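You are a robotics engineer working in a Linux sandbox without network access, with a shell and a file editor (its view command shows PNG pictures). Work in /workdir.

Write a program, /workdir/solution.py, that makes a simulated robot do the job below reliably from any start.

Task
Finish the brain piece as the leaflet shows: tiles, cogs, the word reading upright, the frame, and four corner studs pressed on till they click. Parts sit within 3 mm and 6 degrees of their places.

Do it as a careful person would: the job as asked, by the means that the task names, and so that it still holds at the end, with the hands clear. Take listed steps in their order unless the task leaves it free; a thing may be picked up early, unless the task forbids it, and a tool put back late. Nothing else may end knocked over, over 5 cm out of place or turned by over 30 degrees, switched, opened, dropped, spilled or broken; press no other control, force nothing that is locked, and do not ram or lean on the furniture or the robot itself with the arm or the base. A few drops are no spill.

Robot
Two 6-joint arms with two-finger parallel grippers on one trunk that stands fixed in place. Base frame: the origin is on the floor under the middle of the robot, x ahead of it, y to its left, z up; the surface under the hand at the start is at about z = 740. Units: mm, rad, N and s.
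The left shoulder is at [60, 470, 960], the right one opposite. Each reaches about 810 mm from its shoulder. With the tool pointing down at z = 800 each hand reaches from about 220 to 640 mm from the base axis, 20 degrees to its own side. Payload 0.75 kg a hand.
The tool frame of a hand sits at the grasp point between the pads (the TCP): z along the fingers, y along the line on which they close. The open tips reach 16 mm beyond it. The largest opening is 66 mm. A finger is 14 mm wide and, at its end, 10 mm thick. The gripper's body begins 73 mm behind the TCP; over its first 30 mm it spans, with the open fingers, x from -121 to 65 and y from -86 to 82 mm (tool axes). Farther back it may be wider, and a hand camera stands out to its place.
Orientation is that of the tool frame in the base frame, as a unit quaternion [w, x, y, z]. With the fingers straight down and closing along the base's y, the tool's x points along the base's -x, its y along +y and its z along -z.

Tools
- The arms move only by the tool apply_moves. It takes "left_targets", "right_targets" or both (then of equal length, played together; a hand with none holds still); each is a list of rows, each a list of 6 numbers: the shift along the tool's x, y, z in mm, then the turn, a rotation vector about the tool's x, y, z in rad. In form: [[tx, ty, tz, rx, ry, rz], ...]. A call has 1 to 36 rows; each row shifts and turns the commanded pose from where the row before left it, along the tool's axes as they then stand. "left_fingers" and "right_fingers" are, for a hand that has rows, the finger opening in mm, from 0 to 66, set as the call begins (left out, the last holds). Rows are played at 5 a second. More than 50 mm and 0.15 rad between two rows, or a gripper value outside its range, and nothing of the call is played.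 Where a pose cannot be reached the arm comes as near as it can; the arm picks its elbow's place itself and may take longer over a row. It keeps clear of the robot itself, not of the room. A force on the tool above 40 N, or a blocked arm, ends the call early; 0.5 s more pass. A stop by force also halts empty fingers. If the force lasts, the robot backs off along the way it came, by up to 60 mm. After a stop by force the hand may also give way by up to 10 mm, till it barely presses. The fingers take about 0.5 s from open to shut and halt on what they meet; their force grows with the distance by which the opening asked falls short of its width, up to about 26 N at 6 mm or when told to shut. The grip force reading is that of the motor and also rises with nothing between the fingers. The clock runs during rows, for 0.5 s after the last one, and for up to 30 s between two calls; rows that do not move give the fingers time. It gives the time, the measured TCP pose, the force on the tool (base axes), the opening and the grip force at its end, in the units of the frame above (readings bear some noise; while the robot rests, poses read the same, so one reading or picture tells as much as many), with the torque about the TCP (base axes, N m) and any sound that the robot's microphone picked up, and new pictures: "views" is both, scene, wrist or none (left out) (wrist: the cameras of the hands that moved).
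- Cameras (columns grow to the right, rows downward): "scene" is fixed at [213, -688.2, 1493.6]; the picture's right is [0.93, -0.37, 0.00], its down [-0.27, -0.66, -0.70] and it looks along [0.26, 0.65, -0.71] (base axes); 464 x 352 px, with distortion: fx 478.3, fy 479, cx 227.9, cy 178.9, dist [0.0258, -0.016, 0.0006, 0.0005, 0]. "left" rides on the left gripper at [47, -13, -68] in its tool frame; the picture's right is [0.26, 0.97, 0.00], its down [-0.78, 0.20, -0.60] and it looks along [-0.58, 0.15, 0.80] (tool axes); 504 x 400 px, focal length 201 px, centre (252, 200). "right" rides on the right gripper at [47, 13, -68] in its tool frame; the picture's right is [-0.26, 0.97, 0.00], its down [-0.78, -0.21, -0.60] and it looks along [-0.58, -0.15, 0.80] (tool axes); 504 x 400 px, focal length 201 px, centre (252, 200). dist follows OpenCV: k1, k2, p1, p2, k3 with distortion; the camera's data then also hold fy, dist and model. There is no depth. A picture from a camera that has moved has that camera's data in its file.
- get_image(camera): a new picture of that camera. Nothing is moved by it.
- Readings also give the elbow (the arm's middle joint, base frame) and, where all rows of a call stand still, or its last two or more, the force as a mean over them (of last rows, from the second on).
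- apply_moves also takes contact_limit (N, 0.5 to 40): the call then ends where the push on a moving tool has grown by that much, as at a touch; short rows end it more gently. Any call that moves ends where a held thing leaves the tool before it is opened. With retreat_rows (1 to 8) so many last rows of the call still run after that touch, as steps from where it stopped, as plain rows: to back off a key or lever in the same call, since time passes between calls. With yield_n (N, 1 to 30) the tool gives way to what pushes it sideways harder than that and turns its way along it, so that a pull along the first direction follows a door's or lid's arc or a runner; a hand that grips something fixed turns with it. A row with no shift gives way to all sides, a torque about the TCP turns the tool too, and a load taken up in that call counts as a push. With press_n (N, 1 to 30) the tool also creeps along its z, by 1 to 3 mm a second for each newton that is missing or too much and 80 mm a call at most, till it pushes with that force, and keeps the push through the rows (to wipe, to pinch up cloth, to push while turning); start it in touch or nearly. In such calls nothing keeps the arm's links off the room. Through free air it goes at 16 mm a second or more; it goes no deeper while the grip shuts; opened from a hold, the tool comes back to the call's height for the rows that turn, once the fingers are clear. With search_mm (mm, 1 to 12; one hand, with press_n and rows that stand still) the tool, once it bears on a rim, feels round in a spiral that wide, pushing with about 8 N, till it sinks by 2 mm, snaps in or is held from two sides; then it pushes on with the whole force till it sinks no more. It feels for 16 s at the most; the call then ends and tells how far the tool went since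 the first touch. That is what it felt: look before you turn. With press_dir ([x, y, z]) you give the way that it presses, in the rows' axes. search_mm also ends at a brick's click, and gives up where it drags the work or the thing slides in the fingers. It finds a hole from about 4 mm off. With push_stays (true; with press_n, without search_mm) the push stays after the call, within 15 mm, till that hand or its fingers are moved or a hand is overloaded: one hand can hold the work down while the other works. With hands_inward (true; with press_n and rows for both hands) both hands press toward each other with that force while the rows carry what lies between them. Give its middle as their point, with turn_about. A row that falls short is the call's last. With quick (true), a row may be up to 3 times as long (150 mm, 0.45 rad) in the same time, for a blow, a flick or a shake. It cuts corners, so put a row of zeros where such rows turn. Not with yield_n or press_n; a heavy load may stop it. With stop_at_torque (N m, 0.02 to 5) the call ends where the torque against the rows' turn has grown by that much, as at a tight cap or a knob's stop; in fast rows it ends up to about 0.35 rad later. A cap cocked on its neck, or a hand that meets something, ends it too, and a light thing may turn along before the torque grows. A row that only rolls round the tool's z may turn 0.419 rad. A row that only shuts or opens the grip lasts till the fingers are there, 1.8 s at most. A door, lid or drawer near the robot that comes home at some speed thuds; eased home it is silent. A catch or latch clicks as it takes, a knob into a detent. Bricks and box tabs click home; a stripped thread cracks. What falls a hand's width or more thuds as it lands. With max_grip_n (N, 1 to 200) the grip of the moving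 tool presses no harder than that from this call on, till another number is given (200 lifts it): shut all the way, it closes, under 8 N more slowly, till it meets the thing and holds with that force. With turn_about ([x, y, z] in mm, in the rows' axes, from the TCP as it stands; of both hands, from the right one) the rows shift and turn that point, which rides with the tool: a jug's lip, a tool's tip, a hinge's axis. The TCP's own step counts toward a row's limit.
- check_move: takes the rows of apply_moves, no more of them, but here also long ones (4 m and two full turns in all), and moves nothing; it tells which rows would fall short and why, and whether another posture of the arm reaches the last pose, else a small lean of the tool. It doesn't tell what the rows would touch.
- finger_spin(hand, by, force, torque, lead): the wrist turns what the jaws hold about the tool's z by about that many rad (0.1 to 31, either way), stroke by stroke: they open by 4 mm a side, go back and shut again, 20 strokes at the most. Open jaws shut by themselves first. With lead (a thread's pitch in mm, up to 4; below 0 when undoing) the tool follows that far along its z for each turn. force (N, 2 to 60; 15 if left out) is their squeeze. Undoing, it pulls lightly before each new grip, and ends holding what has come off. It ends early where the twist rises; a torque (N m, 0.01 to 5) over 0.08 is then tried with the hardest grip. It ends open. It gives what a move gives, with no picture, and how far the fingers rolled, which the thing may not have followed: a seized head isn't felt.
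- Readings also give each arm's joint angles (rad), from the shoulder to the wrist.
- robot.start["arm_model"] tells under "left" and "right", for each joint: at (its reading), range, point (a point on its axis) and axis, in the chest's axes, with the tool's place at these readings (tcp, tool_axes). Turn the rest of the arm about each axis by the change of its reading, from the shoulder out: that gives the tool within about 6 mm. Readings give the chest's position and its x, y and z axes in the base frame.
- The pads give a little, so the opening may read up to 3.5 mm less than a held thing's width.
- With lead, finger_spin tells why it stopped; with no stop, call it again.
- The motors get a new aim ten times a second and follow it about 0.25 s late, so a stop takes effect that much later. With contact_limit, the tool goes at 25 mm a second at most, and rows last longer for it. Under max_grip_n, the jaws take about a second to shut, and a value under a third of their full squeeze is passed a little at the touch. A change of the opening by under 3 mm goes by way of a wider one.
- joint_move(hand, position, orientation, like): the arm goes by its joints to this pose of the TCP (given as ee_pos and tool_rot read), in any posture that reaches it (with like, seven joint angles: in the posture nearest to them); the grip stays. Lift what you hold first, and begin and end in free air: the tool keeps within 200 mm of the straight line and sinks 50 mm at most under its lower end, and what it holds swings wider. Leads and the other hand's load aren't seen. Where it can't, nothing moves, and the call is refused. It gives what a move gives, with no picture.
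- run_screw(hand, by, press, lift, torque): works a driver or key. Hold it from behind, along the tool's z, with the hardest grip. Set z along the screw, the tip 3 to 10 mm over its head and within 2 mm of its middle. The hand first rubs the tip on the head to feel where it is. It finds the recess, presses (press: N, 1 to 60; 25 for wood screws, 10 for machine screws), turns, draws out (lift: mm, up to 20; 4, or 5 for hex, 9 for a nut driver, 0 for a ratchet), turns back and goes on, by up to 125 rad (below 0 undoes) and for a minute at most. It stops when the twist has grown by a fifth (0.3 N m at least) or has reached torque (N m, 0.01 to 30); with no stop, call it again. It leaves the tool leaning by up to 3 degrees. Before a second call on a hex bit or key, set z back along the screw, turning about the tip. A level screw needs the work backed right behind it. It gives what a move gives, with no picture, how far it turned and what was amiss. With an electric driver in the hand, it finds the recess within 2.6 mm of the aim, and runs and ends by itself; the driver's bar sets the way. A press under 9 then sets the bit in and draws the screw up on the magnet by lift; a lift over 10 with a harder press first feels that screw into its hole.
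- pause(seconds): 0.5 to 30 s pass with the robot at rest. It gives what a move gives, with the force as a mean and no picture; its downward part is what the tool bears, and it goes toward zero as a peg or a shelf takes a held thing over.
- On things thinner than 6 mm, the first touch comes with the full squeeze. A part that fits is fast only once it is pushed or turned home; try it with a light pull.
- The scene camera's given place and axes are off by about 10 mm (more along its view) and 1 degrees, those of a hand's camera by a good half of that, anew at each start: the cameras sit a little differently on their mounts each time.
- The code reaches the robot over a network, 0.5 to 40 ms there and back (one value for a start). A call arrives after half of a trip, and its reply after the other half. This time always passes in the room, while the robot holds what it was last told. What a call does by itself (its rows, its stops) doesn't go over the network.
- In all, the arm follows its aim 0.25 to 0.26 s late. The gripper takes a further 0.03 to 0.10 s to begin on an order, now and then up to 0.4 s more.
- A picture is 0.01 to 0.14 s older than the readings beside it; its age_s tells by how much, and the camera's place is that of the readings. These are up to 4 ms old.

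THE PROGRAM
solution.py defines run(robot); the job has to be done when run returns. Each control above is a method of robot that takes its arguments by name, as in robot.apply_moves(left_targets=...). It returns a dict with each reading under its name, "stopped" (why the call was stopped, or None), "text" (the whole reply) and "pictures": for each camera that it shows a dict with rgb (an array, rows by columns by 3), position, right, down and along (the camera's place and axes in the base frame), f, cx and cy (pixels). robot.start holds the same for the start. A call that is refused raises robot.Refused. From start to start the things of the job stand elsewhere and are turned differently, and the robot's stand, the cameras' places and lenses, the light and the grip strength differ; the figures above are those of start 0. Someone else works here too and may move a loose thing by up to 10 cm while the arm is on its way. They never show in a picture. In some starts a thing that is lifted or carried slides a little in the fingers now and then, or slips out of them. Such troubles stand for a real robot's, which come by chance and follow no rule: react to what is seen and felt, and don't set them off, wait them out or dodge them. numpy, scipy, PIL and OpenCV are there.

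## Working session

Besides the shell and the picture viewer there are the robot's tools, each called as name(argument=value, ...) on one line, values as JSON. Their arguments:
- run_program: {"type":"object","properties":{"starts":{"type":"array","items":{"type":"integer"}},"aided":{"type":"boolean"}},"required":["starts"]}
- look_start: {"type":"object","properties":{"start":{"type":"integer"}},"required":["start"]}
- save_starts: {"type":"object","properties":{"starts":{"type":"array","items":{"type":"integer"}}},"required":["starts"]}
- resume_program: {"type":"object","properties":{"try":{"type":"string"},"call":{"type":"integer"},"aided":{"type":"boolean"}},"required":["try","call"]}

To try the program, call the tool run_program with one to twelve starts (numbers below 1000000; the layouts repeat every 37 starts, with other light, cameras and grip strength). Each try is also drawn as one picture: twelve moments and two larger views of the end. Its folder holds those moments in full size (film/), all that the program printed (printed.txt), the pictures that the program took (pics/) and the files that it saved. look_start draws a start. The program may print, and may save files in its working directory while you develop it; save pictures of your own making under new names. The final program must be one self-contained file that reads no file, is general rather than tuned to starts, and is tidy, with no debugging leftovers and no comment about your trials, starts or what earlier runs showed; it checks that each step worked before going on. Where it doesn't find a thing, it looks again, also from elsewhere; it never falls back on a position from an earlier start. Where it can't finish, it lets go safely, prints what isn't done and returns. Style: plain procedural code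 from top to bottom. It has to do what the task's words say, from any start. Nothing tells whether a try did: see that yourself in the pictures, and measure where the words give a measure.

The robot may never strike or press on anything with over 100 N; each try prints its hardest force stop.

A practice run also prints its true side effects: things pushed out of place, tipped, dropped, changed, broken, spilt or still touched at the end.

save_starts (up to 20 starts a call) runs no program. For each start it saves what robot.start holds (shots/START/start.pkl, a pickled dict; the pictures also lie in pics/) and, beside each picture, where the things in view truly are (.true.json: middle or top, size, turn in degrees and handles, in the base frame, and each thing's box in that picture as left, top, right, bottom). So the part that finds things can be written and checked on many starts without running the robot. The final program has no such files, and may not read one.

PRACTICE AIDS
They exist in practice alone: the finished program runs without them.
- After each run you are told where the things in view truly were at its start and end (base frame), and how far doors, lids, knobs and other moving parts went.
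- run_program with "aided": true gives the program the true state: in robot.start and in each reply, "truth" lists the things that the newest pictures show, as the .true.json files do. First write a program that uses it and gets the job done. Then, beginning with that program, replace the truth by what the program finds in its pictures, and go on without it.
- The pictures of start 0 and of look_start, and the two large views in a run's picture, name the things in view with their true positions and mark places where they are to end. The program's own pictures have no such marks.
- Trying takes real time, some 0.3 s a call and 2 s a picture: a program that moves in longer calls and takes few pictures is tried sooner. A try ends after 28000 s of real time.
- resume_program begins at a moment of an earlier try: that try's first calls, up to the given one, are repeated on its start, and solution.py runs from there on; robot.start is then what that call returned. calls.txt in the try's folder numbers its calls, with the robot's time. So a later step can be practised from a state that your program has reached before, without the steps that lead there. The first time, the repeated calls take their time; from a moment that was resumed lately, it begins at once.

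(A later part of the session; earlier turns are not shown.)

```bash
cd /workdir; cat src/30_shapes.py src/35_parts.py src/40_fit.py
```

```text
# ---------------------------------------------------------------- shapes

TABLE_Z, BOARD_Z, PANEL_Z = 740.0, 746.0, 756.0
PAPER_Z, POCKET_Z, SLOT_Z, COLLAR_Z, POST_Z, POST_AT = 4.5, -4.0, -6.0, 5.0, 25.2, 88.0
POCKETS = {"red tile": (40.4, -24.0), "teal tile": (37.3, 42.2)}
AXLES = {"small cog": (-55.0, -4.0), "large cog": (-47.0, -47.0)}
SLOT = (22.0, -58.0)
CORNERS = [(u * POST_AT, v * POST_AT) for u in (-1, 1) for v in (-1, 1)]
ROUND = 24
EDGE_FIELDS = ("point", "along", "face", "other", "tint", "sharp")
# What an edge looks like from its inside: any change, lighter, darker or of a colour.
ANY, LIGHT, DARK, RED, TEAL, GOLD, GRAY = range(7)


def box_corners(low, high):
    return np.array([[x, y, z] for x in (low[0], high[0]) for y in (low[1], high[1]) for z in (low[2], high[2])],
                    float)


def ring(centre, radius, z, count, start=0.0):
    angles = start + np.arange(count) * 2 * np.pi / count
    return np.c_[centre[0] + radius * np.cos(angles), centre[1] + radius * np.sin(angles), np.full(count, float(z))]


def rectangle(centre, half_u, half_v, z):
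    return np.array([[centre[0] + u * half_u, centre[1] + v * half_v, z]
                     for u, v in ((-1, -1), (1, -1), (1, 1), (-1, 1))], float)


def turned(centre, profile, count=24):
    """The corners of a body of revolution with the given (radius, z) rings."""
    return np.vstack([ring(centre, radius, z, count) for radius, z in profile])


def solid(corners):
    """A convex body as the planes that bound it."""
    return np.unique(np.round(ConvexHull(corners).equations, 4), axis=0)


def moved_solid(frame, planes):
    normals = planes[:, :3] @ frame[:3, :3].T
    return np.c_[normals, planes[:, 3] - normals @ frame[:3, 3]]


def edge(start, end, face, other, tint, spacing):
    """Samples of the edge between two faces; the first face lies on its left."""
    length = np.linalg.norm(end - start)
    count = max(1, int(round(length / spacing)) - 1)
    points = start + (np.arange(1, count + 1) / (count + 1))[:, None] * (end - start)
    sharp = not 0.7 < face @ other < 0.9999
    return [(point, (end - start) / length, face, other, tint, sharp) for point in points]


def outline(corners, tint, spacing=2.0, face=UP):
    """Samples of a flat outline, listed anticlockwise."""
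    return [sample for start, end in zip(corners, np.roll(corners, -1, 0))
            for sample in edge(start, end, face, face, tint, spacing)]


def body_edges(corners, tint, spacing=2.0):
    """Samples of all edges of a convex body."""
    hull, samples = ConvexHull(corners), []
    for index, (triangle, neighbours) in enumerate(zip(hull.simplices, hull.neighbors)):
        for apex, neighbour in enumerate(neighbours):
            face, other = hull.equations[index, :3], hull.equations[neighbour, :3]
            if neighbour > index and face @ other < 0.9999:
                start, end = corners[np.delete(triangle, apex)]
                if np.cross(end - start, corners[triangle[apex]] - start) @ face < 0:
                    start, end = end, start
                samples += edge(start, end, face, other, tint, spacing)
    return samples


def shape(samples, bodies):
    out = {name: np.array(column) for name, column in zip(EDGE_FIELDS, zip(*samples))}
    out["solids"] = [solid(corners) for corners in bodies]
    out["corners"] = np.vstack(bodies)
    return out


def panel_shape():
    plate = box_corners((-100, -100, -8.6), (100, 100, 0))
    paper = box_corners((-39.3, -40.8, 0), (62.85, 64.8, PAPER_Z))
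    samples = [sample[:5] + (False,) for sample in body_edges(plate, DARK, 5)]
    samples += outline(rectangle((11.77, 12.0), 51.08, 52.77, PAPER_Z), LIGHT, 3)
    samples += outline(rectangle(SLOT, 30.8, 8.85, 0), DARK, 4)
    bodies = [plate, paper]
    for centre in POCKETS.values():
        samples += outline(rectangle(centre, 9.3, 9.3, PAPER_Z), DARK, 3)
    for centre in AXLES.values():
        samples += outline(ring(centre, 6.9, COLLAR_Z, 18), GOLD)
        bodies.append(turned(centre, [(3, 0), (3, 17)], 8))
    for centre in CORNERS:
        post = turned(centre, [(3.9, 0), (3.9, POST_Z)], 20)
        samples += [sample for sample in body_edges(post, ANY) if sample[0][2] > 2]
        bodies.append(turned(centre, [(3.8, 0), (3.8, POST_Z)], 10))
    return shape(samples, bodies)


def finger_corners(width, side):
    """A finger's tapering end and its root, in the tool frame."""
    end = [[8.55, 0, 16.5], [-1.6, 0, 16], [-27, 6.4, -60], [22, 6.4, -60], [24, 35.5, -60], [-27, 35.5, -60]]
    root = box_corners((-27, 10, -70), (24, 60, -21))
    return [(np.array(corners) + [0, width / 2, 0]) * [1, side, 1] for corners in (end, root)]


def finger_solids(width):
    return [solid(corners) for side in (-1, 1) for corners in finger_corners(width, side)]


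def finger_shape(width):
    """The outline of both fingers as their camera sees it."""
    line = np.array([[14.75, 14.47, -15], [8.55, 0.15, 16.5], [-1.58, -0.1, 15.97], [-20.24, 4.74, -40]])
    samples = []
    for side in (-1, 1):
        corners = ((line + [0, width / 2, 0]) * [1, side, 1])[::side]
        face = unit(np.array([0.6, 0, -0.8]))
        for start, end in zip(corners, corners[1:]):
            samples += edge(start, end, face, face, DARK, np.linalg.norm(end - start) / 12)
    return dict(shape(samples, [box_corners((0, 0, 0), (1, 1, 1))]), solids=[])


# The steps in their order: the kind of part and its place on the panel.
STEPS = ([(name, level(*POCKETS[name], POCKET_Z, 0)) for name in ("red tile", "teal tile")]
         + [(name, level(*AXLES[name], COLLAR_Z, 0)) for name in ("small cog", "large cog")]
         + [("word", level(*SLOT, SLOT_Z, 0))]
         + [("teal bar", level(u, 0, 0, np.pi / 2)) for u in (-POST_AT, POST_AT)]
         + [("red bar", level(0, v, 0, 0)) for v in (-POST_AT, POST_AT)]
         + [("stud", level(*corner, 18, 0)) for corner in CORNERS])


def block_shape(size, tint):
    corners = box_corners((-size[0] / 2, -size[1] / 2, 0), (size[0] / 2, size[1] / 2, size[2]))
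    return shape(body_edges(corners, tint, 1.5), [corners])


def cog_shape(teeth, root, tip):
    tooth = np.array([[np.sqrt(root ** 2 - 2.2 ** 2), -2.2, 9], [tip, -1.25, 9], [tip, 1.25, 9],
                      [np.sqrt(root ** 2 - 2.2 ** 2), 2.2, 9]])
    rim = np.vstack([tooth @ rot_z(angle).T for angle in np.arange(teeth) * 2 * np.pi / teeth])
    samples = outline(rim, ANY) + outline(ring((0, 0), 3.45, 9, 14), DARK)
    return dict(shape(samples, [turned((0, 0), [(tip, 0), (tip, 9)], 16)]))


def bar_shape(tint, tab_low, tab_high):
    middle = box_corners((-76, -12, 0), (76, 12, 18))
    tabs = box_corners((-100, -12, tab_low), (100, 12, tab_high))
    samples = [sample for sample in body_edges(middle, tint, 4) if not tab_low <= sample[0][2] <= tab_high]
    samples += [sample for sample in body_edges(tabs, tint, 4) if abs(sample[0][0]) > 76 or sample[0][2] != 9]
    for end in (-POST_AT, POST_AT):
        samples += outline(ring((end, 0), 4.65, tab_high, 16), DARK)
    return shape(samples, [middle, tabs])


def stud_shape():
    dome = [(9.4 * np.cos(angle), 8.5 + 7 * np.sin(angle)) for angle in np.linspace(0, 1.45, 6)]
    samples = body_edges(turned((0, 0), [(9.4, 0)] + dome, 24), GOLD, 1.5)
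    samples = [sample[:5] + (False,) for sample in samples] + outline(ring((0, 0), 4.3, 0, 16)[::-1], DARK, 2, -UP)
    return shape(samples, [turned((0, 0), [(9.3, 0)] + dome[::2], 12)])


def mark(drawing, z, face):
    """What is drawn on a face (8 pixels a mm, light is 1) as points with their shades."""
    drawing = cv2.GaussianBlur(drawing, (0, 0), 4)[3::6, 3::6]
    rows, columns = np.indices(drawing.shape).reshape(2, -1) * 0.75
    return {"point": np.c_[columns - columns.mean(), rows.mean() - rows, np.full(rows.shape, z)],
            "shade": drawing.ravel(), "face": face}


def flower_mark(petals, radius):
    drawing = np.zeros((120, 120), np.float32)
    cv2.circle(drawing, (60, 60), 14, 0.6, -1)
    for x, y, _ in ring((60, 60), 4.7 * 8, 0, petals):
        cv2.circle(drawing, (round(x), round(y)), round(radius * 8), 1, -1)
    return mark(drawing, 17.0, UP)


def word_mark():
    drawing = np.ones((108, 432), np.float32)
    strokes = [(x, -4, x, 4, 2.3) for x in (-20, -12.2, -5.4, -0.4, 15.9)] + [
        (-24.7, 4.7, 9, 4.7, 0.7), (10, 4.7, 23.5, 4.7, 0.5), (-23, -4.4, 6, -4.4, 0.5), (13.5, -4.4, 24.5, -4.4, 0.5),
        (-24.3, 4.5, -24.3, 2.6, 0.8), (-15.6, 4.5, -15.6, 2.6, 0.8), (-12, 0.3, -5, 0.3, 0.8), (4.5, -4, 4.5, 4, 0.8),
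        (5.3, 4, 11, -3.6, 2.2), (11.4, -4, 11.4, 4, 0.8), (17, 0, 22.5, 4.6, 0.8), (18.7, 0.6, 22.8, -3.9, 2.1)]
    for x0, y0, x1, y1, thick in strokes:
        cv2.line(drawing, (round(216 + 8 * x0), round(54 - 8 * y0)), (round(216 + 8 * x1), round(54 - 8 * y1)), 0,
                 round(8 * thick))
    return mark(drawing, 15.0, UP)


def part_kinds():
    """Each kind's shape, size and tint, how many turns about z look alike, how low the fingertips
    may grip, how far it slides into its place, and its mark."""
    kinds = {
        "red tile": (block_shape((17, 17, 17), RED), (17, 17, 17), RED, 4, 8.5, PAPER_Z - POCKET_Z, flower_mark(4, 2.6)),
        "teal tile": (block_shape((17, 17, 17), TEAL), (17, 17, 17), TEAL, 4, 8.5, PAPER_Z - POCKET_Z, flower_mark(8, 1.4)),
        "small cog": (cog_shape(9, 12.6, 16.1), (32, 32, 9), LIGHT, ROUND, 1.8, 13.0, None),
        "large cog": (cog_shape(14, 20.6, 24.1), (48, 48, 9), GOLD, ROUND, 1.8, 13.0, None),
        "word": (block_shape((60, 16, 15), ANY), (60, 16, 15), LIGHT, 1, 7.0, -SLOT_Z, word_mark()),
        "teal bar": (bar_shape(TEAL, 0, 9), (200, 24, 18), TEAL, 2, 7.0, POST_Z, None),
        "red bar": (bar_shape(RED, 9, 18), (200, 24, 18), RED, 2, 7.0, 18.0, None),
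        "stud": (stud_shape(), (19, 19, 15.5), GOLD, ROUND, 2.0, POST_Z - 18, None)}
    return {name: dict(model, name=name, size=np.array(size, float), colour=colour, turns=turns, grip=grip,
                       entry=entry, mark=drawn)
            for name, (model, size, colour, turns, grip, entry, drawn) in kinds.items()}


# ---------------------------------------------------------------- fitting shapes to pictures

def make_view(job, hand, picture):
    """A picture with the joint readings that belong to it."""
    arm = job[hand]
    axes = Rotation.from_matrix(np.array([picture[name] for name in ("right", "down", "along")]).T).as_matrix()
    tool = pose(axes @ MOUNT[hand][:3, :3].T, forward(hand, arm["joints"])[:3, 3])
    arm["joints"] = backward(hand, tool)
    return {"hand": hand, "joints": arm["joints"], "width": arm["width"], "raw": picture["rgb"],
            "rgb": picture["rgb"].astype(np.float32) * arm["balance"],
            "f": picture["f"], "centre": np.array([picture["cx"], picture["cy"]]) - 0.5}


def view_tool(job, view):
    return true_tool(view["hand"], view["joints"], job[view["hand"]]["errors"])


def view_camera(job, view):
    return view_tool(job, view) @ camera_mount(view["hand"], job[view["hand"]]["errors"])


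def project(view, points):
    return view["f"] * points[..., :2] / np.maximum(points[..., 2:], 1e-3) + view["centre"]


def in_picture(view, points, margin=3):
    pixels, size = project(view, points), np.array(view["rgb"].shape[1::-1])
    return (points[..., 2] > 10) & np.all((pixels > margin) & (pixels < size - 1 - margin), axis=-1)


def hidden(eye, points, solids, margin=0.0):
    """Which points lie behind any of the solids, each grown by the margin."""
    out = np.zeros(len(points), bool)
    for planes in solids:
        at_eye = planes[:, :3] @ eye + planes[:, 3] - margin
        at_point = points @ planes[:, :3].T + planes[:, 3] - margin
        crossing = at_eye / (at_eye - at_point + 1e-12)
        enters = np.where((at_eye > 0) & (at_point <= 0), crossing, 0).max(1)
        leaves = np.where((at_eye <= 0) & (at_point > 0), crossing, 1).min(1)
        out |= (enters < leaves) & ~((at_eye > 0) & (at_point > 0)).any(1)
    return out


def ramp(value, low, high):
    return np.clip((value - low) / (high - low), 0, 1)


def likeness(rgb, tint):
    """How well colours match a tint, from 0 to 1."""
    red, green, blue = np.moveaxis(rgb + 6, -1, 0)
    if tint == RED:
        return ramp(1 - np.maximum(green, blue) / red, 0.30, 0.45)
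    if tint == TEAL:
        return ramp(1 - red / np.minimum(green, blue), 0.10, 0.28)
    if tint == GOLD:
        return ramp(1 - blue / green, 0.38, 0.55) * ramp(green / red, 0.52, 0.66)
    return ramp(blue / red, 0.68, 0.85)


def visible_edges(view, model, frame, blocks, margin):
    """The samples of a shape that a camera sees; frame and blocks are given in the camera's frame."""
    eye = inverse(frame)[:3, 3]
    toward = eye - model["point"]
    front, behind = ((toward * model[name]).sum(1) > 0 for name in ("face", "other"))
    crease = front & behind & (model["face"] != model["other"]).any(1)
    index = np.flatnonzero((front != behind) | (front & behind & model["sharp"]))
    index = index[in_picture(view, carry(frame, model["point"][index]))]
    index = index[~hidden(eye, model["point"][index], model["solids"], -0.2)]
    points = carry(frame, model["point"][index])
    keep = ~hidden(np.zeros(3), points, blocks, margin)
    index, points = index[keep], points[keep]
    along = np.where(front[index, None], 1, -1) * model["along"][index] @ frame[:3, :3].T
    pixels = project(view, points)
    tangent = unit(project(view, points + 0.05 * along) - pixels)
    return {"index": index, "point": points, "pixel": pixels, "tangent": tangent,
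            "normal": np.c_[-tangent[:, 1], tangent[:, 0]],
            "tint": np.where(crease[index], ANY, model["tint"][index])}


def edge_strength(view, edges, reach):
    """The evidence for each edge sample at half-pixel steps along its outward normal."""
    steps = np.arange(-reach - 2, reach + 2.01, 0.5)
    colours = 0
    for aside in (-0.8, 0.8):
        at = (edges["pixel"] + aside * edges["tangent"])[:, None] + steps[:, None] * edges["normal"][:, None]
        colours = colours + 0.5 * cv2.remap(view["rgb"], at.astype(np.float32), None, cv2.INTER_CUBIC,
                                            borderMode=cv2.BORDER_REPLICATE)
    change = colours[:, 5:-3] - colours[:, 3:-5]
    slope = np.linalg.norm(change, axis=2) / np.sqrt(3)
    inner, outer = np.maximum(colours[:, 1:-7], 0), np.maximum(colours[:, 7:-1], 0)
    belief = np.ones_like(slope)
    for tint in np.unique(edges["tint"]):
        rows = edges["tint"] == tint
        if tint in (LIGHT, DARK):
            belief[rows] = change[rows].sum(2) * (1 if tint == DARK else -1) > 0
        elif tint != ANY:
            belief[rows] = 0.04 + np.maximum(likeness(inner[rows], tint) - likeness(outer[rows], tint), 0)
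    return steps[4:-4], slope, belief * slope / (slope + 4 + 0.06 * np.maximum(colours[:, 4:-4].mean(2), 0))


def find_edges(view, edges, reach):
    """For each sample, how far along its normal the edge lies, and how sure that is."""
    steps, slope, belief = edge_strength(view, edges, reach)
    peak = np.zeros(slope.shape, bool)
    peak[:, 1:-1] = (slope[:, 1:-1] >= slope[:, :-2]) & (slope[:, 1:-1] > slope[:, 2:])
    score = peak * belief
    best = np.clip(np.argmax(score * np.exp(-0.8 * (steps / reach) ** 2), 1), 1, len(steps) - 2)
    rows = np.arange(len(best))
    low, top, high = slope[rows, best - 1], slope[rows, best], slope[rows, best + 1]
    offset = steps[best] + 0.25 * np.clip((low - high) / (low - 2 * top + high - 1e-6), -1, 1)
    return offset, score[rows, best] * (top > 2.5)


def fit_shape(model, frame, sights, expected, stiffness, reaches):
    """Moves a shape till its edges lie on those of the pictures.

    Each sight is a view, its camera's pose, the solids in the way and their margin. The stiffness
    (an inverse covariance, in the shape's axes) holds the shape to its expected pose.
    """
    result = {"pose": frame, "information": np.zeros((6, 6)), "match": 0.0, "count": 0}
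    for reach in reaches:
        found = []
        for view, camera, blocks, margin in sights:
            edges = visible_edges(view, model, inverse(camera) @ frame, blocks, margin)
            if len(edges["index"]):
                offset, sure = find_edges(view, edges, reach)
                found.append((view, inverse(camera), model["point"][edges["index"]], edges["normal"],
                              edges["pixel"] + offset[:, None] * edges["normal"], sure))
        if not found:
            return dict(result, match=0.0, count=0)
        sure = np.concatenate([item[5] for item in found])
        for _ in range(3):
            slopes, misses = [], []
            for view, to_camera, local, normal, target, _ in found:
                in_camera = to_camera @ frame
                points = carry(in_camera, local)
                misses.append(((target - project(view, points)) * normal).sum(1))
                pull = np.c_[normal, -(normal * points[:, :2]).sum(1) / points[:, 2]] * view["f"] / points[:, 2:]
                pull = pull @ in_camera[:3, :3]
                slopes.append(np.c_[pull, np.cross(local, pull)])
            slopes, misses = np.vstack(slopes), np.concatenate(misses)
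            weight = sure / (1 + (misses / (0.22 * reach)) ** 2) / (0.2 * reach) ** 2
            weight *= min(1, 80 / len(sure))
            information = slopes.T @ (weight[:, None] * slopes)
            pulled = slopes.T @ (weight * misses) + stiffness @ untwist(inverse(frame) @ expected)
            frame = frame @ twist(np.linalg.solve(information + stiffness, pulled))
        result = {"pose": frame, "information": information, "count": len(sure),
                  "match": float(np.mean(np.minimum(sure / 0.4, 1) * np.exp(-0.5 * (misses / 0.7) ** 2)))}
    return result


def held_to(spread):
    return np.diag(1 / np.array(spread, float) ** 2)


def sight_of(job, view, others=(), margin=1.0):
    """A view as fit_shape takes it, with the fingers and other (pose, shape) things in the way."""
    camera = view_camera(job, view)
    to_camera = inverse(camera_mount(view["hand"], job[view["hand"]]["errors"]))
    blocks = [moved_solid(to_camera, planes) for planes in finger_solids(view["width"])]
    for frame, model in others:
        blocks += [moved_solid(inverse(camera) @ frame, planes) for planes in model["solids"]]
    return view, camera, blocks, margin


def edge_votes(model, frame, shifts, sight, gradients):
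    """How well a shape's outline lies on a picture's edges after each of many shifts."""
    view, camera, blocks, margin = sight
    edges = visible_edges(view, model, inverse(camera) @ frame, blocks, margin)
    if not len(edges["index"]):
        return np.zeros(len(shifts)), 0
    at = project(view, edges["point"] + (shifts @ camera[:3, :3])[:, None]).astype(np.float32)
    across = sum(cv2.remap(gradient, at, None, cv2.INTER_LINEAR) * edges["normal"][:, axis, None]
                 for axis, gradient in enumerate(gradients))
    slope = np.linalg.norm(across, axis=2)
    return (slope / (slope + 12)).sum(1), len(edges["index"])


def locate(model, frames, shifts, sights, spread, tries=3):
    """The best fit of a shape, begun from the likeliest of many turns and shifts."""
    smooth = [cv2.GaussianBlur(sight[0]["rgb"], (0, 0), 1.0) for sight in sights]
    gradients = [[cv2.Sobel(picture, -1, *axis, scale=1 / 8) for axis in ((1, 0), (0, 1))] for picture in smooth]
    starts = []
    for frame in frames:
        votes, counts = zip(*(edge_votes(model, frame, shifts, *pair) for pair in zip(sights, gradients)))
        votes = sum(votes) / (sum(counts) + 5)
        starts.append((votes.max(), shift(*shifts[np.argmax(votes)]) @ frame))
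    fits = [fit_shape(model, frame, sights, frame, held_to(spread), (4, 3, 3, 2, 2))
            for _, frame in sorted(starts, key=lambda start: -start[0])[:tries]]
    return max(fits, key=lambda fit: fit["match"])


def shift_grid(reach, step, heights=(0,)):
    steps = np.arange(-reach, reach + 0.01, step)
    return np.array([(x, y, z) for x in steps for y in steps for z in heights], float)


def mark_match(kind, frame, sights):
    """How well a part's mark shows where this pose puts it, or None if no view faces it."""
    scores = []
    for view, camera, blocks, margin in sights:
        in_camera = inverse(camera) @ frame
        points = carry(in_camera, kind["mark"]["point"])
        shown = in_picture(view, points) & ~hidden(np.zeros(3), points, blocks, margin)
        if -unit(points.mean(0)) @ in_camera[:3, :3] @ kind["mark"]["face"] > 0.22 and shown.mean() > 0.7:
            at = project(view, points[None, shown]).astype(np.float32)
            shades = cv2.remap(view["rgb"], at, None, cv2.INTER_LINEAR)[0].mean(1)
            shades, wanted = (values - values.mean() for values in (shades / shades.mean(), kind["mark"]["shade"][shown]))
            scores.append(shades @ unit(wanted) / np.sqrt(shades @ shades + 0.01 * len(shades)))
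    return max(scores, default=None)
```

```bash
cd /workdir; cat src/50_calib.py src/55_survey.py src/60_detect.py src/65_recognise.py
```

```text
# ---------------------------------------------------------------- maps of the table

MAP_LOW, MAP_HIGH = np.array([160.0, -680.0]), np.array([880.0, 680.0])


def map_grid(cell):
    return np.meshgrid(*(np.arange(low, high, cell) for low, high in zip(MAP_LOW, MAP_HIGH)), indexing="ij", sparse=True)


def table_map(job, view, z, cell, others=(), slant=2.1):
    """A view laid flat on the plane at height z (rows along x, columns along y), and where it holds."""
    _, camera, blocks, _ = sight_of(job, view, others)
    rows, columns = view["rgb"].shape[:2]
    grid = np.dstack(np.meshgrid(np.arange(0, columns, 4), np.arange(0, rows, 4))) + 1.5
    rays = unit(np.dstack([(grid - view["centre"]) / view["f"], np.ones(grid.shape[:2])]).reshape(-1, 3))
    sinking = -rays @ camera[2, :3]
    ends = rays * (camera[2, 3] - z) / np.maximum(sinking, 0.1)[:, None]
    free = (sinking > 1 / slant) & ~hidden(np.zeros(3), ends, blocks, 2.5)
    free = cv2.resize(np.uint8(free.reshape(grid.shape[:2])), (columns, rows), interpolation=cv2.INTER_NEAREST)
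    lens = np.array([[view["f"], 0, view["centre"][0]], [0, view["f"], view["centre"][1]], [0, 0, 1]])
    warp = lens @ (inverse(camera) @ [[0, cell, MAP_LOW[0]], [cell, 0, MAP_LOW[1]], [0, 0, z], [0, 0, 1]])[:3]
    x, y = map_grid(cell)
    flat, valid = (cv2.warpPerspective(picture, warp, (y.size, x.size), flags=cv2.WARP_INVERSE_MAP | way)
                   for picture, way in ((view["rgb"], cv2.INTER_LINEAR), (free, cv2.INTER_NEAREST)))
    return flat, (valid > 0) & (np.hypot(x - camera[0, 3], y - camera[1, 3]) < slant * (camera[2, 3] - z))


def match_pattern(flat, valid, cell, pattern, size, yaws):
    """Where a pattern (a function of u and v, 0 where it tells nothing) best fits a map."""
    best = (-1.0, None)
    valid = valid.astype(np.float32)
    flat = flat.astype(np.float32) * valid
    x, y = np.meshgrid(*[np.arange(-size, size + 1) * cell] * 2, indexing="ij")
    for yaw in yaws:
        wanted = pattern(x * np.cos(yaw) + y * np.sin(yaw), y * np.cos(yaw) - x * np.sin(yaw)).astype(np.float32)
        used = (wanted != 0).astype(np.float32)
        count, sum_a, sum_aa, sum_b, sum_bb, sum_ab = (
            cv2.filter2D(a, -1, b, borderType=cv2.BORDER_CONSTANT) for a, b in (
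                (valid, used), (flat, used), (flat * flat, used), (valid, wanted), (valid, wanted ** 2),
                (flat, wanted)))
        count = np.maximum(count, 1)
        spread = np.maximum(sum_aa - sum_a ** 2 / count, 0.02 * count) * np.maximum(sum_bb - sum_b ** 2 / count, 1)
        score = (sum_ab - sum_a * sum_b / count) / np.sqrt(spread) * np.sqrt(count / used.sum())
        at = np.unravel_index(np.argmax(score), score.shape)
        if score[at] > best[0]:
            best = (float(score[at]), (*(MAP_LOW + np.array(at) * cell), yaw))
    return best


def panel_pattern(u, v):
    out = np.where(np.maximum(abs(u), abs(v)) < 100, 0.3, np.where(np.maximum(abs(u), abs(v)) < 112, 1.1, 0))
    out[(abs(u - 11.8) < 51) & (abs(v - 12) < 53)] = 1.7
    for centre in POCKETS.values():
        out[np.maximum(abs(u - centre[0]), abs(v - centre[1])) < 10] = 0.2
    for centre in AXLES.values():
        out[np.hypot(u - centre[0], v - centre[1]) < 7] = 1.2
    return out


def spot_panel(job, view, yaws):
    """A score and the panel's rough pose in one view."""
    flat, valid = table_map(job, view, PANEL_Z + 2, 4.0)
    score, (x, y, yaw) = match_pattern(np.log(flat.mean(2) + 25), valid, 4.0, panel_pattern, 40, yaws)
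    return score, level(x, y, PANEL_Z, yaw)


# ---------------------------------------------------------------- calibration

def measure_fingers(job, hand, views):
    """Finds how the camera sits on the hand from the open fingers, which are dark in every view."""
    brightest = np.sort([view["raw"].mean(2) for view in views], axis=0)[-2].astype(np.float32)
    limit = cv2.threshold(brightest.astype(np.uint8), 0, 255, cv2.THRESH_OTSU)[0]
    outline_only = cv2.GaussianBlur(np.float32(200) * (brightest > 0.8 * limit), (0, 0), 1)
    to_camera = frame_shift_matrix(inverse(MOUNT[hand]))
    stiffness, fit = to_camera.T @ held_to(ARM_SPREAD[6:12]) @ to_camera, {"pose": np.eye(4)}
    for gray, reaches in ((outline_only, (40, 40, 30, 20, 12, 8, 5)), (brightest, (3, 2, 2))):
        sight = (dict(views[0], rgb=np.dstack([gray] * 3)), MOUNT[hand], [], 0)
        fit = fit_shape(finger_shape(66.0), fit["pose"], [sight], np.eye(4), stiffness, reaches)
    if fit["match"] > 0.6:
        job[hand]["mount"] = inverse(fit["pose"]) @ MOUNT[hand]
        job[hand]["errors"][6:12] = untwist(inverse(MOUNT[hand]) @ job[hand]["mount"])
    return fit["match"] > 0.6


def calibration_misses(job, hand, errors, panel):
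    """How badly an arm's errors and the panel's pose explain all that its camera has measured."""
    arm, mount = job[hand], camera_mount(hand, errors)
    misses = [untwist(mount @ inverse(arm["mount"])) / [0.4, 0.15, 0.4, 0.3 * DEG, 0.3 * DEG, 0.2 * DEG]]
    for joints, seen, root in arm["keys"]:
        misses.append(root @ untwist(mount @ seen @ inverse(panel) @ true_tool(hand, joints, errors)))
    return np.array(misses)


def calibrate(job, rounds=2):
    """Fits the errors of both arms and the panel's place to all key views."""
    size = len(ARM_SPREAD)
    scale = np.r_[ARM_SPREAD, ARM_SPREAD, 100, 100, 1]
    state = np.r_[job["left"]["errors"], job["right"]["errors"], job["panel"][:2, 3], yaw_of(job["panel"])]
    for _ in range(rounds):
        normal = np.diag(np.r_[np.ones(2 * size), 0.01, 0.01, 0.01])
        pull = np.r_[-state[:-3] / scale[:-3], 0, 0, 0]
        for number, hand in enumerate(HANDS):
            if "mount" not in job[hand]:
                continue
            columns = np.r_[number * size:(number + 1) * size, 2 * size:2 * size + 3]
            tries = [state[columns] + nudge for nudge in np.vstack([0 * columns, np.diag(scale[columns] * 1e-4)])]
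            misses = np.array([calibration_misses(job, hand, own[:-3], level(own[-3], own[-2], PANEL_Z, own[-1]))
                               for own in tries])
            weight = np.repeat(1 / np.sqrt(1 + (misses[0] ** 2).sum(1) / 20), 6)
            slopes = (misses[1:] - misses[0]).reshape(len(columns), -1) / 1e-4
            normal[np.ix_(columns, columns)] += (slopes * weight) @ slopes.T
            pull[columns] -= slopes @ (weight * misses[0].ravel())
        state = state + np.linalg.solve(normal, pull) * scale
    job["left"]["errors"], job["right"]["errors"] = state[:size], state[size:-3]
    job["panel"] = level(state[-3], state[-2], PANEL_Z, state[-1])


def track_panel(job, view, start, spread, reaches, others=()):
    """The panel's pose as one view shows it; spread tells how far off the tool may be."""
    to_tool = frame_shift_matrix(inverse(view_tool(job, view)) @ start)
    stiffness = to_tool.T @ held_to([spread] * 3 + [spread * 0.2 * DEG] * 3) @ to_tool
    return fit_shape(job["panel shape"], start, [sight_of(job, view, others)], start, stiffness, reaches)


def add_key(job, view, fit):
    """Keeps a view of the panel for the calibration."""
    hand = view["hand"]
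    seen = inverse(view_tool(job, view)) @ fit["pose"]
    to_panel = frame_shift_matrix(inverse(seen))
    information = to_panel.T @ fit["information"] @ to_panel + held_to([30] * 3 + [0.2] * 3)
    spread = np.linalg.inv(information) + np.diag(np.array([0.2] * 3 + [0.06 * DEG] * 3) ** 2)
    in_camera = inverse(view_camera(job, view)) @ fit["pose"]
    job[hand]["keys"].append((view["joints"], in_camera, np.linalg.cholesky(np.linalg.inv(spread)).T))


# ---------------------------------------------------------------- the first look round

# Poses of the left hand as x, y, z, heading and lean (degrees); the right hand mirrors them.
REST = (310, 400, 980, 0, 0)
SURVEY = [(310, 330, 950, 10, -8), (330, 170, 950, -35, -5), (400, 30, 940, -75, 8), (400, 70, 900, -5, 5),
          (470, 60, 950, -5, 22), (520, 230, 960, -25, 14), (480, 400, 950, 25, 8)]


def mirrored(hand, x, y, z, heading, lean):
    return pose(tool_rot(heading * SIDE[hand] * DEG, lean * DEG), (x, y * SIDE[hand], z))


def start_job(robot):
    job = {"robot": robot, "panel shape": panel_shape(), "kinds": part_kinds(), "maps": {},
           "placed": [], "loose": [], "mistaken": []}
    for hand in HANDS:
        job[hand] = {"errors": np.zeros(len(ARM_SPREAD)), "aim": read_pose(robot.start, hand),
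                     "band": DEAD_BAND.copy(), "balance": np.ones(3, np.float32), "keys": []}
    take_readings(job, robot.start)
    return job


def learn_arm(job, hand, views):
    """Calibrates an arm on those of its views that show the panel; False if too few do."""
    for view in views:
        if "panel" not in job:
            score, start = spot_panel(job, view, np.arange(0, 360, 7.5) * DEG)
        elif len(job[hand]["keys"]) < 3:
            score, start = spot_panel(job, view, yaw_of(job["panel"]) + np.arange(-9, 10, 3) * DEG)
        else:
            score, start = 1.0, job["panel"]
        fit = track_panel(job, view, start, 15, (10, 8, 6, 4, 3, 2, 2))
        if score > 0.45 and fit["match"] > 0.7 and fit["count"] > 150:
            job.setdefault("panel", start)
            add_key(job, view, fit)
            calibrate(job)
    return len(job[hand]["keys"]) >= 2


def survey(job, hand, stations):
    views = [move(job, hand, [mirrored(hand, *station)], rest=3, opening=66, look=True) for station in stations]
    move(job, hand, [mirrored(hand, *REST)])
    return views


# ---------------------------------------------------------------- finding things

MAP_CELL = 2.0
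LEAST_CONTRAST = 0.22


def in_frame(frame, x, y):
    """Places on the map in a level frame's own axes."""
    x, y = x - frame[0, 3], y - frame[1, 3]
    return x * frame[0, 0] + y * frame[1, 0], x * frame[0, 1] + y * frame[1, 1]


def balance_colours(job, hand, views):
    """Scales a camera's colours so that the board round the panel is gray."""
    u, v = in_frame(job["panel"], *map_grid(4.0))
    around = (np.maximum(abs(u), abs(v)) > 115) & (np.hypot(u, v) < 190)
    colours = np.vstack([flat[valid & around] for flat, valid in (table_map(job, view, BOARD_Z, 4.0) for view in views)])
    blueness = colours[:, 2] / (colours[:, 0] + 1)
    job[hand]["balance"] *= 130 / np.median(colours[blueness > np.median(blueness)], axis=0)
    for view in views:
        view["rgb"] = view["raw"] * job[hand]["balance"]


def evidence_maps(job, views, z, others=(), slant=2.1):
    """For each tint, how strongly the views show it at each place, and where they see at all."""
    x, y = map_grid(MAP_CELL)
    maps = {tint: np.zeros((x.size, y.size), np.float32) for tint in (RED, TEAL, GOLD, GRAY, LIGHT, DARK)}
    weights = np.zeros((x.size, y.size), np.float32)
    for view in views:
        flat, valid = table_map(job, view, z, MAP_CELL, others, slant)
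        if not valid.any():
            continue
        eye = view_camera(job, view)[:3, 3]
        weight = (100 * (eye[2] - z) / ((x - eye[0]) ** 2 + (y - eye[1]) ** 2 + (eye[2] - z) ** 2))[valid] ** 4
        colours = flat[valid]
        shade = np.clip(colours.mean(1), 1, 255)
        usual = np.full(valid.shape, np.median(shade), np.uint8)
        usual[valid] = shade
        shown = {tint: likeness(colours, tint) for tint in (RED, TEAL, GOLD, GRAY)}
        shown[LIGHT] = ramp(shade / np.maximum(cv2.medianBlur(usual, 41)[valid], 80), 1.03, 1.35) * shown[GRAY]
        shown[DARK] = 1 - ramp(colours.min(1), 60, 190)
        for tint in maps:
            maps[tint][valid] += weight * shown[tint]
        weights[valid] += weight
    return {tint: maps[tint] / (weights + 1e-12) for tint in maps}, weights > 0


def remember(job, views, slant):
    """Writes what the views show into the job's maps of the table."""
    maps, seen = evidence_maps(job, views, BOARD_Z + 7, [job["leaflet"]], slant)
    job["maps"] = {tint: np.where(seen, maps[tint], job["maps"].get(tint, np.float32(0))) for tint in maps}


def scan(evidence, depth, reach, yaws, inside, outside, coarse=1):
    """The best contrast between the inside of a figure and its surround at each place, and its yaw.

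    depth(u, v) tells how far a point lies inside the figure; inside and outside are ranges of it.
    """
    count = int(reach / MAP_CELL / coarse)
    x, y = np.meshgrid(*[np.arange(-count, count + 1) * MAP_CELL * coarse] * 2, indexing="ij")
    small = cv2.resize(evidence, None, fx=1 / coarse, fy=1 / coarse, interpolation=cv2.INTER_AREA)
    best, best_yaw = np.full(small.shape, -1, np.float32), np.zeros(small.shape, np.float32)
    for yaw in yaws:
        deep = depth(*in_frame(level(0, 0, 0, yaw), x, y))
        inner, outer = ((deep >= low) & (deep < high) for low, high in (inside, outside))
        score = cv2.filter2D(small, -1, np.float32(inner / inner.sum() - outer / outer.sum()),
                             borderType=cv2.BORDER_CONSTANT)
        best_yaw[score > best] = yaw
        best = np.maximum(best, score)
    return (cv2.resize(best, evidence.shape[::-1], interpolation=cv2.INTER_CUBIC),
            cv2.resize(best_yaw, evidence.shape[::-1], interpolation=cv2.INTER_NEAREST))


def box_depth(half_u, half_v):
    return lambda u, v: np.minimum(half_u - abs(u), half_v - abs(v))


def peak(score, yaws, z):
    at = np.unravel_index(np.argmax(score), score.shape)
    return float(score[at]), level(*(MAP_LOW + np.array(at) * MAP_CELL), z, float(yaws[at]))


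def find_furniture(job, views):
    """Finds the board and the leaflet's stand; False if either isn't seen."""
    maps, _ = evidence_maps(job, views, TABLE_Z + 3)
    score, yaws = scan(maps[GRAY], box_depth(160, 390), 440, np.arange(-12, 12.1, 0.5) * DEG, (0, 12), (-12, 0))
    board_score, board = peak(score, yaws, TABLE_Z)
    score, yaws = scan(1 - maps[DARK], lambda u, v: np.where(u < 30, np.minimum(u, 210 - abs(v)), 99), 240,
                       np.arange(-20, 20.1, 1) * DEG, (0, 20), (-12, 0))
    u, v = in_frame(board, *map_grid(MAP_CELL))
    leaflet_score, leaflet = peak(score * (u > 140) * (abs(v) < 300), yaws, TABLE_Z)
    stand = [[x, y, z] for y in (-212.0, 212.0) for x, z in ((-5, 0), (-5, 6), (128, 268), (200, 268), (200, 0))]
    job["board"] = board, shape([], [box_corners((-160, -390, -5), (160, 390, BOARD_Z - TABLE_Z))])
    job["leaflet"] = leaflet, shape([], [np.array(stand)])
    return board_score > 0.3 and leaflet_score > 0.15


def board_depth(job, x, y):
    return box_depth(160, 390)(*in_frame(job["board"][0], x, y))


def table_depth(job, x, y):
    u, v = in_frame(job["board"][0], x, y)
    return box_depth(300, 515)(u - 88, v)


def ground_at(job, x, y):
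    on_panel = box_depth(100, 100)(*in_frame(job["panel"], x, y)) > 0
    return np.where(on_panel, PANEL_Z, np.where(board_depth(job, x, y) > 0, BOARD_Z, TABLE_Z))


def middle_of(thing):
    return carry(thing["pose"], UP * thing["kind"]["size"][2] / 2)


def footprint(kind, frame):
    """How far each place on the map lies inside a part's outline."""
    u, v = in_frame(frame, *map_grid(MAP_CELL))
    half = kind["size"] / 2
    return box_depth(*half[:2])(u, v) if half[0] > half[1] else half[0] - np.hypot(u, v)


def forget(job, thing, margin=10):
    """Wipes a thing from the maps."""
    flat = level(*middle_of(thing), yaw_of(thing["pose"]))
    job["maps"][thing["kind"]["colour"]] *= footprint(thing["kind"], flat) < -margin


def detect(job):
    """Lists the loose parts that the maps show, as many of each kind as are still needed."""
    x, y = map_grid(MAP_CELL)
    u, v = in_frame(job["leaflet"][0], x, y)
    free = (table_depth(job, x, y) > -5) & ~((u > -8) & (abs(v) < 214))
    maps = {tint: evidence * free for tint, evidence in job["maps"].items()}
    u, v = in_frame(job["panel"], x, y)
    for centre in CORNERS + list(AXLES.values()):
        maps[GOLD] *= np.hypot(u - centre[0], v - centre[1]) > 12
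    maps[LIGHT] *= box_depth(58, 59)(u - 12, v - 12) < 0
    for thing in job["placed"]:
        maps[thing["kind"]["colour"]] *= footprint(thing["kind"], thing["pose"]) < -20
    for thing in job["mistaken"]:
        maps[thing["kind"]["colour"]] *= footprint(thing["kind"], thing["pose"]) < 0
    job["loose"] = []
    for kind in sorted(job["kinds"].values(), key=lambda kind: -kind["size"][0]):
        half, evidence = kind["size"] / 2, maps[kind["colour"]]
        if half[0] > half[1]:
            depth, turns = box_depth(*half[:2]), np.arange(0, 180, 3 if half[0] > 50 else 10) * DEG
        else:
            depth, turns = (lambda u, v: half[0] - np.hypot(u, v)), [0.0]
        needed = sum(name == kind["name"] for name, _ in STEPS) - sum(thing["kind"] is kind for thing in job["placed"])
        for _ in range(needed):
            score, yaws = scan(evidence, depth, half[0] + 14, turns, (1, 99), (-11, -4), 2 if half[0] > 50 else 1)
            best, frame = peak(score, yaws, 0)
            if best > LEAST_CONTRAST:
                evidence *= footprint(kind, frame) < -8
                frame[2, 3] = ground_at(job, *frame[:2, 3])
                job["loose"].append({"kind": kind, "pose": frame, "score": best})


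# ---------------------------------------------------------------- telling how a part lies

LEAST_MATCH = 0.45
CUBE_TURNS = np.round(Rotation.create_group("O").as_matrix())


def about_middle(kind, rot):
    """The pose, in a part's frame, that turns it about its middle."""
    middle = UP * kind["size"][2] / 2
    return pose(rot, middle - rot @ middle)


def likely_poses(job, thing, tilts):
    """Poses in which a part may lie about where it was spotted, tilted by each of the rotation vectors."""
    kind, middle, yaw = thing["kind"], middle_of(thing), yaw_of(thing["pose"])
    if kind["name"] == "stud":
        rots = [np.eye(3), rot_x(np.pi)] + [rot_z(turn * DEG) @ rot_x(np.pi / 2) for turn in range(0, 360, 30)]
    elif "bar" in kind["name"]:
        rots = [rot_z(yaw + turn * DEG) @ rot_x(roll * DEG) for turn in (-3, 0, 3) for roll in (0, 90, 180, 270)]
    elif kind["name"] == "word":
        rots = [rot_z(yaw + turn * DEG) for turn in range(-15, 16, 5)]
    else:
        rots = [rot_z(turn * DEG) for turn in (range(0, 90, 10) if "tile" in kind["name"] else range(0, 40, 7))]
    frames = []
    for rot, tilt in product(rots, tilts):
        rot = cv2.Rodrigues(tilt)[0] @ rot
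        frame = pose(rot, middle - rot @ UP * kind["size"][2] / 2)
        corners = carry(frame, kind["corners"])
        frames.append(shift(0, 0, (ground_at(job, *corners[:, :2].T) - corners[:, 2]).max()) @ frame)
    return frames


def marked_side(kind, frame, sights):
    """Of the poses in which a block's outline looks the same, that which best fits the mark seen or not seen."""
    best = (-np.inf, frame)
    for rot in CUBE_TURNS:
        if abs(abs(rot) @ kind["size"] - kind["size"]).max() < 2:
            other = frame @ about_middle(kind, rot)
            score = mark_match(kind, other, sights)
            if score is None:
                score = 0.25 if other[2, 2] < -0.5 else 0.3
            best = max(best, (score, other), key=lambda pair: pair[0])
    return best[1]


def slope_under(job, thing):
    """The axis about which a step in the ground may tilt a part; zero on flat ground."""
    corners = carry(thing["pose"], thing["kind"]["corners"])[:, :2]
    away = corners - corners.mean(0)
    ground = ground_at(job, *(corners + 4 * unit(away)).T)
    uphill = np.linalg.lstsq(away, ground - ground.mean(), rcond=None)[0]
    return unit(np.array([uphill[1], -uphill[0], 0])) * (np.ptp(ground) > 0)


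def recognise(job, thing, views):
    """Measures a spotted part's pose in close views; False if they don't show it."""
    kind, sights = thing["kind"], [sight_of(job, view) for view in views]
    spread, most = [4, 4, 3] + [4 * DEG] * 3, min(25 * DEG, 8 / kind["size"][0] + 2 * DEG)
    fit = locate(kind, likely_poses(job, thing, [np.zeros(3)]), shift_grid(12, 1.5), sights, spread, 6)
    thing["pose"] = fit["pose"] if fit["match"] > LEAST_MATCH else thing["pose"]
    axis = slope_under(job, thing)
    if axis.any() or fit["match"] < LEAST_MATCH + 0.1:
        tilts = np.outer([0.35, 0.7, 1], axis * most) if axis.any() else ring((0, 0), most * 0.8, 0, 6)
        other = locate(kind, likely_poses(job, thing, tilts), shift_grid(10, 2, (-3, 0, 3)), sights, spread, 6)
        fit = other if other["match"] > fit["match"] + (0.01 if axis.any() else 0.08) else fit
    thing["pose"], thing["match"] = fit["pose"], fit["match"]
    if kind["mark"]:
        thing["pose"] = marked_side(kind, fit["pose"], sights)
    if kind["turns"] == ROUND and abs(fit["pose"][2, 2]) < 0.5:
        thing["pose"] = fit["pose"] @ level(0, 0, 0, np.arctan2(fit["pose"][2, 1], fit["pose"][2, 0]))
    uneven, rest = slope_under(job, thing).any(), resting_frame(thing)
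    resting = thing["pose"] @ rest
    if tilt_of(resting) < 8 * DEG and not uneven and thing["pose"][2, 2] > -0.5:
        thing["pose"] = level(*resting[:3, 3], yaw_of(resting)) @ inverse(rest)
    thing["askew"] = kind["name"] == "stud" and (uneven or tilt_of(resting) > 8 * DEG)
    return fit["match"] > LEAST_MATCH
```

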